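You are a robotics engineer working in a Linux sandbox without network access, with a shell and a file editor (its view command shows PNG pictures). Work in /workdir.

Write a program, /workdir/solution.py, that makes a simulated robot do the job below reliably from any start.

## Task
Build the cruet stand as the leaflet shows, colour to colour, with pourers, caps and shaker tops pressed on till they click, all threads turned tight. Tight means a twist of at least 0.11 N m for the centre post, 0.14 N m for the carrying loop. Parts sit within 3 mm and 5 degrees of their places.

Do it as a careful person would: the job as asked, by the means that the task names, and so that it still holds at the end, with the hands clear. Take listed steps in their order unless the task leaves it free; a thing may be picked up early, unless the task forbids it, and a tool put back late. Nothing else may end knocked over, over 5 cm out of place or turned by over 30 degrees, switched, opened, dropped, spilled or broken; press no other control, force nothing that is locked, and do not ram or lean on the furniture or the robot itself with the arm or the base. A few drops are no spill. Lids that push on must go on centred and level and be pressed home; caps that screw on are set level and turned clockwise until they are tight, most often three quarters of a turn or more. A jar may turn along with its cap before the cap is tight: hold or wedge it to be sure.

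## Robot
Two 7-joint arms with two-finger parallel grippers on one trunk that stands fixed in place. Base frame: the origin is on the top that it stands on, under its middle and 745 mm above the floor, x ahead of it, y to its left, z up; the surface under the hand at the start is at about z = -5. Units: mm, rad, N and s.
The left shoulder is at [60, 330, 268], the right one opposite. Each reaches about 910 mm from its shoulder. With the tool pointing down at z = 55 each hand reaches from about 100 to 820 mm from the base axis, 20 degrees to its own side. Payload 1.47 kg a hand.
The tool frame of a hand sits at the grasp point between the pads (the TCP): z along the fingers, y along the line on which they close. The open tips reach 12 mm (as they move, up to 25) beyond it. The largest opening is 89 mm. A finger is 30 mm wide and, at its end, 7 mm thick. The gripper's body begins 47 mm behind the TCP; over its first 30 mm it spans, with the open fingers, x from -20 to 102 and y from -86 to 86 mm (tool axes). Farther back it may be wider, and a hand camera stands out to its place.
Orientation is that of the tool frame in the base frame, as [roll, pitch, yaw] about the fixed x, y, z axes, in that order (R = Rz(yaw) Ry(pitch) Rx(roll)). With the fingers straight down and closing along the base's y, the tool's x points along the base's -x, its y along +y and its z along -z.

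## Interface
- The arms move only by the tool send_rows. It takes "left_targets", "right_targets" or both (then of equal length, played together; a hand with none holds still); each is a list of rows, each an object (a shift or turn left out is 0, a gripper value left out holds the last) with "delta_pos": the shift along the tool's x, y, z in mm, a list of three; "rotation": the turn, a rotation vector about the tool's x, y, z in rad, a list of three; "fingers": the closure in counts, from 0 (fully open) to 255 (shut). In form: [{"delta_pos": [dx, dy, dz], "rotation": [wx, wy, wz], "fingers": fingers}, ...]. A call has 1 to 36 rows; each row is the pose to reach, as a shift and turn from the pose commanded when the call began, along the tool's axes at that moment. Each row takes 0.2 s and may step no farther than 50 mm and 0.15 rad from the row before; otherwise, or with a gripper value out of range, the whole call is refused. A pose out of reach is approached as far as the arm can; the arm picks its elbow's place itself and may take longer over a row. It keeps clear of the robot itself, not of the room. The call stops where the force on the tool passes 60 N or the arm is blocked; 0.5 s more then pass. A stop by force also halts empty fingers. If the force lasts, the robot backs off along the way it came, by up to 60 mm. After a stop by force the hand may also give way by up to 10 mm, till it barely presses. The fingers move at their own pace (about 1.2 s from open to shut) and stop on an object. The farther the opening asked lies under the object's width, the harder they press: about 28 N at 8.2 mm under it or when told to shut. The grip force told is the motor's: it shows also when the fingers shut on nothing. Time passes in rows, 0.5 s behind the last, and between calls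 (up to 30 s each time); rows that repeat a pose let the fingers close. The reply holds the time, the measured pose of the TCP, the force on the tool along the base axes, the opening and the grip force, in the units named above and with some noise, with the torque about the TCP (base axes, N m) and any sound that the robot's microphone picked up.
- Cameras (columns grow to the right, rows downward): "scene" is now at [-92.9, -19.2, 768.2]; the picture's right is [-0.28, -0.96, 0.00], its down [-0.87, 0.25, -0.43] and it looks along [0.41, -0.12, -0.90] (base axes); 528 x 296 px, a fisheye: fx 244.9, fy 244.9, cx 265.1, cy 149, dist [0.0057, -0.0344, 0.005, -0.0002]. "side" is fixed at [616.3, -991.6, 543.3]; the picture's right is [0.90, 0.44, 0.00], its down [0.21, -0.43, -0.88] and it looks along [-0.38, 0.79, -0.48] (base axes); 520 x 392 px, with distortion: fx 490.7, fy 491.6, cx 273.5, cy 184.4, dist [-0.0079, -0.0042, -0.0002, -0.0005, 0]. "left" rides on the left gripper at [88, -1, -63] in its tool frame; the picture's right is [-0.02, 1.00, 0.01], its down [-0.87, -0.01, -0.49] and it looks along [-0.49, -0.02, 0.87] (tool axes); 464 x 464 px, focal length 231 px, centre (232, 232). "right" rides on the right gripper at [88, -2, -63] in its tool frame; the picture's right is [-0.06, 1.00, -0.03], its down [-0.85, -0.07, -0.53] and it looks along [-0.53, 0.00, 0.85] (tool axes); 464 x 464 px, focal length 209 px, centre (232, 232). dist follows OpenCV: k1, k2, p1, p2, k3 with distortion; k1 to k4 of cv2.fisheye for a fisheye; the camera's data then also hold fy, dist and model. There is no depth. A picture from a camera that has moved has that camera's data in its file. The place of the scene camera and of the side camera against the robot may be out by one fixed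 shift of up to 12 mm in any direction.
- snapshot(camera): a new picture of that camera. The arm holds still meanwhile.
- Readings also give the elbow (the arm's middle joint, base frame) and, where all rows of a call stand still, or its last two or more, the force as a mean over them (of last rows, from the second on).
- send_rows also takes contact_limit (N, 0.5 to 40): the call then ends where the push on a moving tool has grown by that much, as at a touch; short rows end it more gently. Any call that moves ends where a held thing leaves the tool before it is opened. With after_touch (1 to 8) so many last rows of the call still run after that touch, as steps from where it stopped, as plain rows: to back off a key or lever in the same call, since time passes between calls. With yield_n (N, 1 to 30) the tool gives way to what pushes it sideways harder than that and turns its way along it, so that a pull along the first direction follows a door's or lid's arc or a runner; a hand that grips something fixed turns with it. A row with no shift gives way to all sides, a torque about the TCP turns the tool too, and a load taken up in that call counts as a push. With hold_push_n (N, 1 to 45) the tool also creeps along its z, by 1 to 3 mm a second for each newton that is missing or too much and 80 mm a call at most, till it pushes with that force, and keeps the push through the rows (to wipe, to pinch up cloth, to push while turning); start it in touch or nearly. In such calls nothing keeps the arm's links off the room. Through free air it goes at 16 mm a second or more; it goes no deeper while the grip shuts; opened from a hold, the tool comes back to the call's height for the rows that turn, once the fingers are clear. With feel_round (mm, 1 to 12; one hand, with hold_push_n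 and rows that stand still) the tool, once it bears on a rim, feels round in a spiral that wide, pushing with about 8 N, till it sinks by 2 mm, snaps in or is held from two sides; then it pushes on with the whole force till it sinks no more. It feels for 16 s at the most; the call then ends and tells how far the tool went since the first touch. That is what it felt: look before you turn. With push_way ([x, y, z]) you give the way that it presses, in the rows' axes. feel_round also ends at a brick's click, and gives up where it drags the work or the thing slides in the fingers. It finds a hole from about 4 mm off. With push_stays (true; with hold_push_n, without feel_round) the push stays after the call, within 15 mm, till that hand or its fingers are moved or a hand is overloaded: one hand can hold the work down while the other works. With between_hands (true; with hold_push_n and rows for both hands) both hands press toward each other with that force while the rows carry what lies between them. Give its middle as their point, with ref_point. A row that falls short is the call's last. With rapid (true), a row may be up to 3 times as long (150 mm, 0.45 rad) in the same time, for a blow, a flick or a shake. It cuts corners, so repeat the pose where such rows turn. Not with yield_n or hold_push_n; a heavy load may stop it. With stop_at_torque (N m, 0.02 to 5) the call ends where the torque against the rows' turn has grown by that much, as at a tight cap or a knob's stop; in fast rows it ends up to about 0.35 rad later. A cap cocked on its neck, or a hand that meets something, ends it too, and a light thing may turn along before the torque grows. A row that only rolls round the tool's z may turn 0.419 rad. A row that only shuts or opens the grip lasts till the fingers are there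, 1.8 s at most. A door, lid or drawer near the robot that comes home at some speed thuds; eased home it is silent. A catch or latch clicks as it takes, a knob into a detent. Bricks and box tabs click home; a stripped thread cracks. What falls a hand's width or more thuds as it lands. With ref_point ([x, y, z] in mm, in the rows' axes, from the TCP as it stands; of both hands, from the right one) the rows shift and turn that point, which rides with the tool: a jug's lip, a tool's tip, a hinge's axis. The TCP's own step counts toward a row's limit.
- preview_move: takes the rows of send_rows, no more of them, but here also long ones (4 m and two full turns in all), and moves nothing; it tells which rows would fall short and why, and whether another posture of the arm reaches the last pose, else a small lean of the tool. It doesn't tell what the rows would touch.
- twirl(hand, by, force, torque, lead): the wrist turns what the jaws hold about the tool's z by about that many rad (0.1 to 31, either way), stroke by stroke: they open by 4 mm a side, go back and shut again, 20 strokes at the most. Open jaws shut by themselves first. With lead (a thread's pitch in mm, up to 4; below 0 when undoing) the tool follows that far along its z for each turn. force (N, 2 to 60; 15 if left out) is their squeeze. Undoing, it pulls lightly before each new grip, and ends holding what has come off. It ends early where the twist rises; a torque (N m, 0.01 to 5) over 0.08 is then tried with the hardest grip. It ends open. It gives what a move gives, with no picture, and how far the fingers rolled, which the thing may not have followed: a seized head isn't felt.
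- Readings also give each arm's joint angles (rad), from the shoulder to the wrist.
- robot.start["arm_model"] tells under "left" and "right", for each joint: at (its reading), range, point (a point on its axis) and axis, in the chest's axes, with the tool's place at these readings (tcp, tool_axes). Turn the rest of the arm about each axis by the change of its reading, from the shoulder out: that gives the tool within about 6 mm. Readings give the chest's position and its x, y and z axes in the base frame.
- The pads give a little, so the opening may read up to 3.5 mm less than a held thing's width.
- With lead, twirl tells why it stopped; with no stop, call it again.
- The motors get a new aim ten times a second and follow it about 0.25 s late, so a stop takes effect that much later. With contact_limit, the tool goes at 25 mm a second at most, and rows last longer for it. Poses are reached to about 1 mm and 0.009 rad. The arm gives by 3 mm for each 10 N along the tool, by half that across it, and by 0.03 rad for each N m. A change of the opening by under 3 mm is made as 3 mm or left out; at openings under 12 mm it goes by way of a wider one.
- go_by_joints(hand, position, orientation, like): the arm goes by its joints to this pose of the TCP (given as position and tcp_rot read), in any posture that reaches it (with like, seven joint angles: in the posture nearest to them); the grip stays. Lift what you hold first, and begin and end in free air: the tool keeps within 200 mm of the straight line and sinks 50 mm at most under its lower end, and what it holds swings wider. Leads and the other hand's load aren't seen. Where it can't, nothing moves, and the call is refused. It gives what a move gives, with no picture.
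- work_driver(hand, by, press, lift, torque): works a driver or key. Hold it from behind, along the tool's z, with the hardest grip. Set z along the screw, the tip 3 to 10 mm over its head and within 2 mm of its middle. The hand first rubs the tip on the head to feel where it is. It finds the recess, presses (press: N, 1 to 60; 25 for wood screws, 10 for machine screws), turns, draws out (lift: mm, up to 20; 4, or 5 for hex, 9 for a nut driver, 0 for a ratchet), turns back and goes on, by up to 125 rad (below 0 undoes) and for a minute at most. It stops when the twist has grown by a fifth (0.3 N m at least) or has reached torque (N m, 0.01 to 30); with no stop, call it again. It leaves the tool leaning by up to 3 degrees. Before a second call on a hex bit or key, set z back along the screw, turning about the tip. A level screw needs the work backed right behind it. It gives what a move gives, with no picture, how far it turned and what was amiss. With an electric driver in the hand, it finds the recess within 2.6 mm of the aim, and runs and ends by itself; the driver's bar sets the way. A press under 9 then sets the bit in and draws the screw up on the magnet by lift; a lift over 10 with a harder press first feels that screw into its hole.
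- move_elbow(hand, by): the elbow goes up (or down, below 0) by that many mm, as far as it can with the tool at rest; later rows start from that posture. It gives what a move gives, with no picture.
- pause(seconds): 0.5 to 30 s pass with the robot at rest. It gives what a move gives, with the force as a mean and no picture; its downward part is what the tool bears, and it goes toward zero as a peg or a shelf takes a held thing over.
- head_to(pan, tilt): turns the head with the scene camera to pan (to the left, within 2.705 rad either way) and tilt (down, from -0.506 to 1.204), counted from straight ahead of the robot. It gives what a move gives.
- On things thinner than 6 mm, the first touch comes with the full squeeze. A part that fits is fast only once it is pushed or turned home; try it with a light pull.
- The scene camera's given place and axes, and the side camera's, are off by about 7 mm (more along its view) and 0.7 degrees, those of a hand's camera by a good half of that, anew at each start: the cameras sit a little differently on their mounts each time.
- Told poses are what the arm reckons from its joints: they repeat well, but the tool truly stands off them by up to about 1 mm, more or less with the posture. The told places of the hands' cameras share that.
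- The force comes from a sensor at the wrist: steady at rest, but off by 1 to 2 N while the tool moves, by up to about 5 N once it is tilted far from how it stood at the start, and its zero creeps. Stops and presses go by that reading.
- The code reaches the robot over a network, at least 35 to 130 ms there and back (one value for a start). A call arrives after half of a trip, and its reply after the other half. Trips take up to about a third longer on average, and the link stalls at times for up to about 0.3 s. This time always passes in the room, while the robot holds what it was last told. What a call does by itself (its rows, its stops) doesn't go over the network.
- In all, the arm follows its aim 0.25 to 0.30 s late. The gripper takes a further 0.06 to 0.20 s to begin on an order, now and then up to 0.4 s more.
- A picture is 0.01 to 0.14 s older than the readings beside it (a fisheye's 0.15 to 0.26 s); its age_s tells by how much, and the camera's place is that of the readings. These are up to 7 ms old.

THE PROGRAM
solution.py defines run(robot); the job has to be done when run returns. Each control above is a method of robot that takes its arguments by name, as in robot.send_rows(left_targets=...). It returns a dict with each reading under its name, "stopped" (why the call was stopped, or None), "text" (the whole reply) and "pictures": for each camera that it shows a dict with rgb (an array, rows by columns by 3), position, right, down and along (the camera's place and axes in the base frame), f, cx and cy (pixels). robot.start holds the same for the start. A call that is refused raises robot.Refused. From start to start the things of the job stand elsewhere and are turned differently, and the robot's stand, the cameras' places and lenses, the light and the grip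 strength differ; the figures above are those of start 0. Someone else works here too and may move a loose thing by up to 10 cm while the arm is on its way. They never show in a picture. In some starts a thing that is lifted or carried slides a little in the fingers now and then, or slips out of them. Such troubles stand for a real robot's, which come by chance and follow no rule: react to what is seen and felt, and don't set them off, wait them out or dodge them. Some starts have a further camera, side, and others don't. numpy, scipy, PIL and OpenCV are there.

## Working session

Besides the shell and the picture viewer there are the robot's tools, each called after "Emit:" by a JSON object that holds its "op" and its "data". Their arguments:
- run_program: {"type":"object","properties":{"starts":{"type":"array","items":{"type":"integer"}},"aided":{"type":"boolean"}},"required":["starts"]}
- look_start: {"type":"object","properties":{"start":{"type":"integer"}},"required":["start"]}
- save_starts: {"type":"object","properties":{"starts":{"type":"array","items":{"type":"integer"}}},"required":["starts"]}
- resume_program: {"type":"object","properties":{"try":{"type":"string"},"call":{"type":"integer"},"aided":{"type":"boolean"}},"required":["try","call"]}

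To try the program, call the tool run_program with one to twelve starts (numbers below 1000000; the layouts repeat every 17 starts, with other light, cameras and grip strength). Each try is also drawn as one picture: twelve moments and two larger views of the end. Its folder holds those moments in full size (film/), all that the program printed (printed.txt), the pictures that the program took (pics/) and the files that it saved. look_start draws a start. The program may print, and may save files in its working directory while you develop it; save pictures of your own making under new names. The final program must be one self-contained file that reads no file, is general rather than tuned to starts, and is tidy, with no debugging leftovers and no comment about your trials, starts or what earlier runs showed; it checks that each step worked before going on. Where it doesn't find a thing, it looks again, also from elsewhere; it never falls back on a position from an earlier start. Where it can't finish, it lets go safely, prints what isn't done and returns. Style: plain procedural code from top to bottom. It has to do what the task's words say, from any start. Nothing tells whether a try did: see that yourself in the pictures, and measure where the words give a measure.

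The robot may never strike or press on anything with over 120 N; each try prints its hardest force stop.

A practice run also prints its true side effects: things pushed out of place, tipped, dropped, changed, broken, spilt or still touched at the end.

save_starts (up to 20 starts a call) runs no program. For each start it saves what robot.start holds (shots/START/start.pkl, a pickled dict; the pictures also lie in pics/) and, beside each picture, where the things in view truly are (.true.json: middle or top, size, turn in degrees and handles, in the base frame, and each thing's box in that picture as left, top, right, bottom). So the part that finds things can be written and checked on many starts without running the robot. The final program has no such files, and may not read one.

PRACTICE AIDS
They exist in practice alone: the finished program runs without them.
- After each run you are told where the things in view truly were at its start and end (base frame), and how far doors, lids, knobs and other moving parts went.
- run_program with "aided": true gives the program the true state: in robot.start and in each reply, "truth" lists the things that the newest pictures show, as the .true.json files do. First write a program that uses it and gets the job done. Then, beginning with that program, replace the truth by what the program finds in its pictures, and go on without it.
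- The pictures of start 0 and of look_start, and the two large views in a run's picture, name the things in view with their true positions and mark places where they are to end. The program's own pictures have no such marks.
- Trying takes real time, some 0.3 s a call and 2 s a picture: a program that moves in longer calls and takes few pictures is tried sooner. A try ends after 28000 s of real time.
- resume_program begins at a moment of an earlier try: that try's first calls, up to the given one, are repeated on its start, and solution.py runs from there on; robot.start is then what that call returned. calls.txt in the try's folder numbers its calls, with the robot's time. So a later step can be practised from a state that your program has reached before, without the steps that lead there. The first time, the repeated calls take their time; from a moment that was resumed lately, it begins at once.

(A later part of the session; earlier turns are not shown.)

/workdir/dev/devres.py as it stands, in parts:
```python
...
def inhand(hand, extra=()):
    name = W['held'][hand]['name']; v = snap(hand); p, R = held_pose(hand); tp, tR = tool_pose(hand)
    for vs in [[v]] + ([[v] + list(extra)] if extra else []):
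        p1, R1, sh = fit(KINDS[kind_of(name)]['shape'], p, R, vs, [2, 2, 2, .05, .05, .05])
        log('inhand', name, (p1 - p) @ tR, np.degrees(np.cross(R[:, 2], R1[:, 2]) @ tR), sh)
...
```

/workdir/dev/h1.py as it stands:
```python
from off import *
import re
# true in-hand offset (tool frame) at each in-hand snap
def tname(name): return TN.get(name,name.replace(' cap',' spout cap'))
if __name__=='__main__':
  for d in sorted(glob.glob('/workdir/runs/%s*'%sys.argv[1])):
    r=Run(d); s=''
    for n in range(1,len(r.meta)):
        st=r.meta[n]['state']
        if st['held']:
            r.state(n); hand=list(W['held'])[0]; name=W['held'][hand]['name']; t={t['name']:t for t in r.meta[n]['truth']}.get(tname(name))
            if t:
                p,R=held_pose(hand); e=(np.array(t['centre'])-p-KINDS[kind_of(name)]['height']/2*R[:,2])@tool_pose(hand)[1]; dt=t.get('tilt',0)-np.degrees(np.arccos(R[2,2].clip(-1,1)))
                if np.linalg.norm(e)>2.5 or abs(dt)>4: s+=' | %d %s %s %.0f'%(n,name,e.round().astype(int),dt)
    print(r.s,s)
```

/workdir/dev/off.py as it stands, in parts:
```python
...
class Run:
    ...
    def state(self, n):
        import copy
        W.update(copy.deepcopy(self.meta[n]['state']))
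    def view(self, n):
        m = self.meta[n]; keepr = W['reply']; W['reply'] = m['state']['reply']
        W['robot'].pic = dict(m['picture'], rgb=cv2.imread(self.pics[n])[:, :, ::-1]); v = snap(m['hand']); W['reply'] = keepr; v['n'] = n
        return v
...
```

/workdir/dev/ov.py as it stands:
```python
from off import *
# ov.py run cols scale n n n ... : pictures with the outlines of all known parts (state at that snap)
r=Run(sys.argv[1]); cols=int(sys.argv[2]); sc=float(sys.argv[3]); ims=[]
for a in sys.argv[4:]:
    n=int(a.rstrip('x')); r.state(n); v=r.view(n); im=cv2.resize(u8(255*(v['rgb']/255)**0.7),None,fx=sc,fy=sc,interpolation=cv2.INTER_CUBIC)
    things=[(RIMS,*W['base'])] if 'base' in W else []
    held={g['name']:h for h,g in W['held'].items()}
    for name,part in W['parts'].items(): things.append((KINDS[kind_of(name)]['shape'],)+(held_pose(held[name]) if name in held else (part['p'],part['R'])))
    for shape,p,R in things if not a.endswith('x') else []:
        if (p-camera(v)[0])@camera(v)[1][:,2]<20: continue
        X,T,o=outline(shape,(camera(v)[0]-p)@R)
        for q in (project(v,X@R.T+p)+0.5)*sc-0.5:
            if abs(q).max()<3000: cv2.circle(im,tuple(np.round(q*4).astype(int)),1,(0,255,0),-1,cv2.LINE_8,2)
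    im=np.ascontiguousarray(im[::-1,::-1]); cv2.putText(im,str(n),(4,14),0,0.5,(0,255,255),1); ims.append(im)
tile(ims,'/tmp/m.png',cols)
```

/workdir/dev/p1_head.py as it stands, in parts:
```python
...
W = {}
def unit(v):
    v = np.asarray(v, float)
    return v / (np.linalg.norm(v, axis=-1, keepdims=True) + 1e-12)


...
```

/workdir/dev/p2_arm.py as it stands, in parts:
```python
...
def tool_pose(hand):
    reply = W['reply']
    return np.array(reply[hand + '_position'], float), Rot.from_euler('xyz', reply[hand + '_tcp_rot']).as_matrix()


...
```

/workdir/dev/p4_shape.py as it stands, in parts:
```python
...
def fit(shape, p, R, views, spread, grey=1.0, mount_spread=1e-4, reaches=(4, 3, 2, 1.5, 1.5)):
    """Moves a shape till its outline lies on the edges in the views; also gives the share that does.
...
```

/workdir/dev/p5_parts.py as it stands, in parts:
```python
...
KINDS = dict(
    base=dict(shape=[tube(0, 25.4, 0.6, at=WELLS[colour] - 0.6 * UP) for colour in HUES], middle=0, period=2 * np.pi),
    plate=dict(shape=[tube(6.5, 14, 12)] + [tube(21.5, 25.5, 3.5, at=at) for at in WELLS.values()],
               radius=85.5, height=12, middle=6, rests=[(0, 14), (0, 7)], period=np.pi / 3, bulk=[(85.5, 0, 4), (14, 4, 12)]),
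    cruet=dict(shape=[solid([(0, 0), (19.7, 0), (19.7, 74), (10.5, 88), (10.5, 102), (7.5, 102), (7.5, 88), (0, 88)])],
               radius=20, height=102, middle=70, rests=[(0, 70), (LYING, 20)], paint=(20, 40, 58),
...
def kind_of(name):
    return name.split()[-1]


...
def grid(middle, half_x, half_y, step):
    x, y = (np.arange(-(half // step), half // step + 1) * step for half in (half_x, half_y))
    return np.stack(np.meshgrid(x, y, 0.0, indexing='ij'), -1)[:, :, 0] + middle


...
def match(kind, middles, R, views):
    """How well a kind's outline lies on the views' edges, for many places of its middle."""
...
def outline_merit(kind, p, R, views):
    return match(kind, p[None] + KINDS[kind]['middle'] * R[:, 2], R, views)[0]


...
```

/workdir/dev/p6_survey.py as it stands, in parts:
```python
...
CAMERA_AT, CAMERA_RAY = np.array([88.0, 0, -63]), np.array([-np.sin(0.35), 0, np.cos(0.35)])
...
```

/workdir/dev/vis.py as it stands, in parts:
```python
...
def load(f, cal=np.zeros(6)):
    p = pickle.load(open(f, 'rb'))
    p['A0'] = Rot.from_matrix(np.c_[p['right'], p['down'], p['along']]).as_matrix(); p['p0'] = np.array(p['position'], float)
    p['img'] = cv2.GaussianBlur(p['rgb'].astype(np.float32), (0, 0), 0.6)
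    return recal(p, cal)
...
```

View /tmp/m.png

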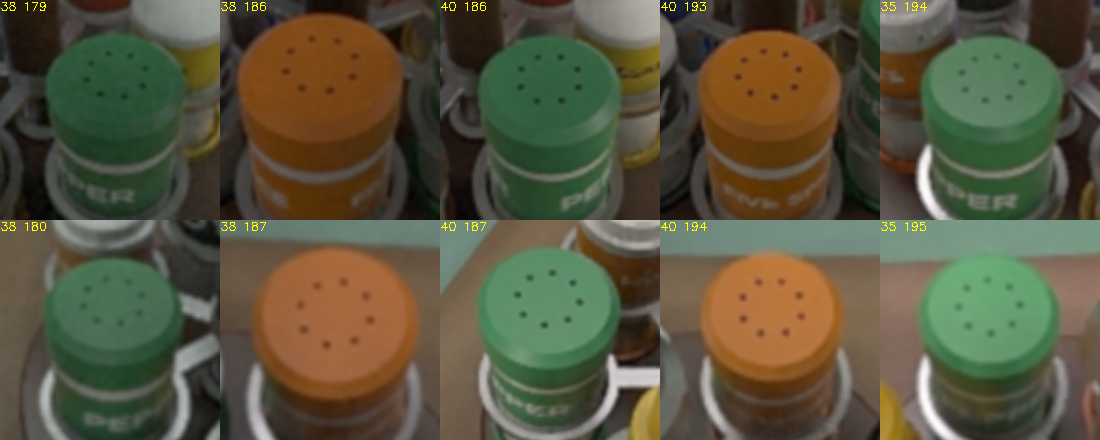

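```bash
cd /workdir/dev; ./ls1 023_start43 | grep "yellow pourer 0"; ./lg ../runs/023_start43 | grep "found yellow\|pale"| cut -c1-150; ./lg ../runs/023_start43 | sed -n '/== yellow pourer 0/,/== yellow pourer 4/p' | grep "measured\|INSPECT\|==\|pop\|in hand" | cut -c1-170; ./lg ../runs/023_start43 | sed -n '/== yellow cap 0/,/== yellow cap 1/p' | grep "measured"
```

```text
1088 yellow pourer 0: M0.47 <R,-45,0,0.0,2.5,3.0> S0.47 H0.46/0.53 H0.53/0.53 p2 PRESS *snap I-0.05 [-0.52 0.09 1.82]
55 pale [-86. -606. -6.6] [-22. -566. -6.6]
55 found yellow cruet 0.53 [350.04 221.97 4.75] [0. 0. 1.] [0.17, 0.08, 0.06, 0.06, 0.06]
55 found yellow cap 0.66 [162.82 -286.23 14.25] [0.98 0.22 0.] [0.38, 0.33, 0.32]
55 found yellow pourer 0.39 [312.11 197.8 17.05] [-0.68 -0.74 0.] [0.22, 0.17, 0.12]
1088 == yellow pourer 0
1095 measured yellow pourer 0.0 0.47 0.0 [315.19 197.95 17.43] [-0.68 -0.73 -0.06] [3.1 0.18 -0.56] [147, 148]
1107 in hand yellow pourer [1.25 0.14 -0.69] [-0.16 -0.9 0.16] 0.4 0.46 0.53
1116 in hand yellow pourer [0.78 0.02 -0.69] [-0.11 -1.49 0.11] 0.46 0.53 0.53
1153 INSPECT yellow pourer -0.05 [-0.52 0.09 1.82] 0.03 [152, 153]
1153 == yellow pourer 1
1163 measured yellow pourer 0.0 0.28 0.0 [256.4 -196.69 11.7] [0.94 -0.25 0.25] [-13.38 7.38 -108.45] [154, 155]
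1181 measured yellow pourer 0.0 0.18 0.0 [170.14 -323.15 5.66] [-0.69 0.72 -0.03] [-1.04 14.27 -12.05] [159, 160]
1212 measured yellow pourer 0.0 0.2 0.0 [174.51 -301.18 9.79] [0.08 -0.1 0.99] [-1.15 -3.53 4.7] [169, 170]
1263 measured yellow pourer 0.0 0.45 0.0 [187.99 -344.79 24.7] [0.4 -0.92 -0.05] [0.86 -6.97 6.66] [187, 188]
1273 in hand yellow pourer [-3.35 -0.63 3.2] [0.47 0.3 -0.47] 0.35 0.36 0.34
1279 in hand yellow pourer [-3.07 -0.11 2.37] [0.72 -5.46 -0.72] 0.31 0.06 0.13
1338 == yellow pourer 2
1346 measured yellow pourer 0.0 0.34 0.0 [308.37 179.26 25.05] [-0.93 -0.36 -0.03] [-14.17 -3.67 -10.93] [192, 193]
1356 in hand yellow pourer [4.54 -0.27 -2.88] [-0.26 0.03 0.46] 0.24 0.12 0.18
1363 in hand yellow pourer [-3.05 -0.51 0.95] [0.13 5.59 -0.23] 0.36 0.19 0.26
1383 . right [295.8 -211.4 158.5] e [3.04 6.45 34.86] F [-0.3 1.8 9.4] T [0.15 0.13 -0.01] w 24.4 28.2 heard: pop stopped in row 2: the force on the tool passed its limit
1425 == yellow pourer 3
1433 measured yellow pourer 0.0 0.44 0.0 [322.53 183.48 17.61] [-0.92 -0.38 -0.06] [0.14 -0.38 -2.07] [197, 198]
1446 in hand yellow pourer [0.68 0.64 -0.53] [-0.27 -0.46 0.27] 0.42 0.54 0.55
1454 in hand yellow pourer [-0.29 0.44 0.15] [-1.03 -1.28 1.02] 0.45 0.56 0.55
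1492 INSPECT yellow pourer 0.04 [0.03 1.5 -1.63] 0.06 [202, 203]
1492 == yellow pourer 4
1967 measured yellow cap 0.0 0.03 0.0 [171.66 -282.4 14.41] [-0.06 -1. -0.] [-3.14 -10.15 0.16] [319, 320, 321]
1989 measured yellow cap 0.0 0.55 0.0 [131.66 -279.45 6.22] [-0.62 -0.79 -0.] [-1.48 -0.58 -0.23] [325, 326, 327]
```

```bash
cd /workdir/dev && ./lg ../runs/023_start43 | sed -n '/== yellow pourer 0/,/== yellow pourer 1/p' | sed -n '/press touch/,$p' | sed 's/ e \[[^]]*\]//; s/stopped in row/stop/' | cut -c1-140 | tail -17; python ov.py 023_start43 3 0.8 151 152 187
```

```text
1140 . right [285.6 -206.1 155.2] F [-2. -2.7 20.9] T [0.11 0.28 0.01] w 12.8 0.1
1140 . right [286. -205.6 155.1] F [-2.2 -3.5 25.1] T [0.08 0.3 0.01] w 12.8 0.4
1141 . right [286.5 -205.6 155.] F [-3.1 -3.3 28.7] T [0.13 0.39 0.01] w 12.8 1.6
1142 . right [287.2 -205.3 155.1] F [-3.8 -3.6 31.1] T [0.1 0.41 0.] w 13.3 2.2
1143 . right [287.5 -204.8 155.] F [-4.2 -2.9 34.3] T [0.08 0.36 0.] w 10.4 9.1
1144 . right [287.2 -204.9 154.4] F [-6.7 -3.8 38.8] T [0.08 0.67 -0.01] w 10.4 9.2 heard: snap
1145 . right [281.8 -207.7 193.4] F [1.1 -1. -0.6] T [0.17 0.19 0.01] w 8.7 3.3
1147 . right [282. -208.2 263.7] F [0.8 -0.6 -0.7] T [0.1 0.14 0.] w 8.7 3.3
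1148 . right [285.3 -211.8 211.9] F [1.1 -0.7 -0.3] T [0.08 0.05 0.01] w 8.7 3.8
1150 . right [285.4 -211.7 212.] F [0.9 -0.9 0.2] T [0.12 0.13 0.02] w 88.7 0.0
1150 snap 152 right
1152 . right [413.4 -154. 460.] F [0.8 -0.8 0.1] T [0.12 0.13 0.06] w 88.7 0.1
1153 . right [310.4 -191.5 245.2] F [1. -1.2 0.3] T [0.19 0.14 -0.06] w 88.7 0.0
1153 snap 153 right
1153 plate 0.45 [0.58 -0.27 30.93] -3.17
1153 INSPECT yellow pourer -0.05 [-0.52 0.09 1.82] 0.03 [152, 153]
1153 == yellow pourer 1
```

View /tmp/m.png

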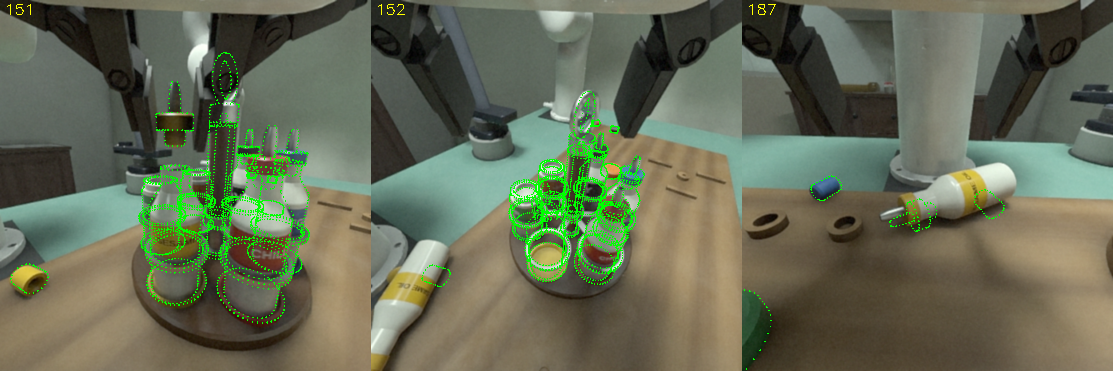

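```bash
cd /workdir/dev; cat > h2.py <<'EOF'
from h1 import *
D=[]
for d in sorted(glob.glob('/workdir/runs/%s*'%sys.argv[1])):
    r=Run(d)
    for n in range(1,len(r.meta)):
        if r.meta[n]['state']['held']:
            r.state(n); hand=list(W['held'])[0]; g=W['held'][hand]; name=g['name']; t={t['name']:t for t in r.meta[n]['truth']}.get(tname(name))
            if r.meta[n]['hand']!=hand: continue
            p,R=tool_pose(hand); e=None
            if t: e=(np.array(t['centre'])-p)@R-g['p']-KINDS[kind_of(name)]['height']/2*g['R'][:,2]
            D.append((d,n,name,e,bool(r.meta[n-1]['state']['held'])))
pickle.dump(D,open('/tmp/inhand.pkl','wb'))
EOF
python h2.py 023; cat > h3.py <<'EOF'
from h1 import *
import collections
D=pickle.load(open('/tmp/inhand.pkl','rb')); r=None; E=collections.defaultdict(list)
for d,n,name,e,hover in D:
    if not hover: continue
    if r is None or r.d!=d: r=Run(d)
    r.state(n); hand=list(W['held'])[0]; g=W['held'][hand]; view=r.view(n); p,R=tool_pose(hand); kind=kind_of(name); info=KINDS[kind]
    own=[dict(view,place=(view['place']-p)@R,axes=R.T@view['axes'])]
    mid=g['p']+info['middle']*g['R'][:,2]; sh=grid([0,0,0],8,8,1).reshape(-1,3)[:,[0,2,1]]
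    sc=match(kind,mid+sh,g['R'],own)-0.002*(sh**2).sum(1); s=sh[sc.argmax()]
    p1,R1,_=fit(info['shape'],g['p']+s,g['R'],own,[1,0.7,1,0.004,0.01,0.004],reaches=(3,2,1.5))
    m0,m1=outline_merit(kind,g['p'],g['R'],own),outline_merit(kind,p1,R1,own)
    f=p1+info['height']/2*R1[:,2]-g['p']-info['height']/2*g['R'][:,2]
    ray=unit(mid-CAMERA_AT); B=np.array([[ray[2],0,-ray[0]],ray])
    E[kind].append(np.r_[B@f,B@(f-e) if e is not None else [np.nan]*2,m0,m1])
    if np.linalg.norm(f)>3.5 or (e is not None and np.linalg.norm(e)>3): print(r.s,n,name,'fit',(B@f).round(1),'true',e is not None and (B@e).round(1),'%.2f %.2f'%(m0,m1),end=' | ')
print()
for k in E: e=np.array(E[k]); print(k,len(e),np.nanmedian(e,0),np.nanstd(e,0))
EOF
python h3.py 2>/dev/null
```

```text
35 64 loop fit [-1.4 -1.2] true [-3.2 -0.4] 0.18 0.29 | 35 71 black cruet fit [-2.  -5.3] true [0.5 0.2] 0.32 0.45 | 35 78 blue cruet fit [-3.  -3.5] true [0.2 0.2] 0.14 0.42 | 35 193 green top fit [ 0.1 -7.1] true False 0.30 0.66 | 35 200 orange top fit [ 0.3 -6.8] true False 0.32 0.70 | 38 79 red cruet fit [0.4 3.7] true [1.4 1.5] 0.32 0.53 | 38 121 red pourer fit [4.4 2.2] true [4.9 2.8] 0.01 0.57 | 38 178 green top fit [-0.  -6.1] true False 0.33 0.69 | 39 191 green top fit [-0.9 -4.5] true False 0.40 0.53 | 39 202 orange top fit [-0.5 -4.7] true False 0.54 0.60 | 40 54 loop fit [-1.4  5.5] true [-2.5  0.2] 0.36 0.50 | 40 93 green shaker fit [3.5 2.8] true [3.8 0.6] 0.29 0.50 | 40 170 red cap fit [ 2.2 -8.7] true [-0.5 -0.7] 0.49 0.72 | 40 185 green top fit [-0.3 -6.1] true False 0.37 0.61 | 40 192 orange top fit [-1.1 -8.2] true False 0.43 0.69 | 43 51 loop fit [-0.5 -5.1] true [-2.5  0.1] 0.20 0.35 | 43 58 black cruet fit [-2.1 -3.6] true [1.  0.3] 0.27 0.48 | 43 354 green top fit [-0.7 -5.4] true False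 0.43 0.61 | 43 361 orange top fit [-0.2 -5.3] true False 0.23 0.57 | 
post 6 [-0.16 -1.27 -0.79 -1.77  0.52  0.57] [0.13 1.03 0.27 1.2  0.04 0.03]
plate 5 [ 0.62  0.7   0.46 -0.39  0.37  0.55] [0.29 0.49 0.43 0.76 0.08 0.04]
sleeve 5 [-0.21 -2.56  0.01 -2.19  0.68  0.68] [0.27 1.11 0.46 0.79 0.01 0.02]
loop 5 [-1.44 -0.51  1.08 -0.55  0.31  0.39] [0.49 3.56 0.87 3.47 0.07 0.1 ]
cruet 20 [-0.04 -1.23 -0.56 -1.26  0.34  0.48] [1.63 2.15 1.39 2.   0.1  0.06]
shaker 11 [-0.77  1.66  0.36  2.05  0.4   0.54] [1.38 0.61 0.41 0.63 0.06 0.04]
pourer 23 [ 0.14 -0.07 -0.1  -0.27  0.42  0.48] [1.03 1.39 0.72 1.24 0.15 0.11]
cap 18 [-0.19 -0.37  0.09 -0.04  0.56  0.66] [0.74 2.59 0.89 2.66 0.11 0.07]
top 10 [-0.26 -5.73   nan   nan  0.38  0.61] [0.54 1.98  nan  nan 0.09 0.05]
```

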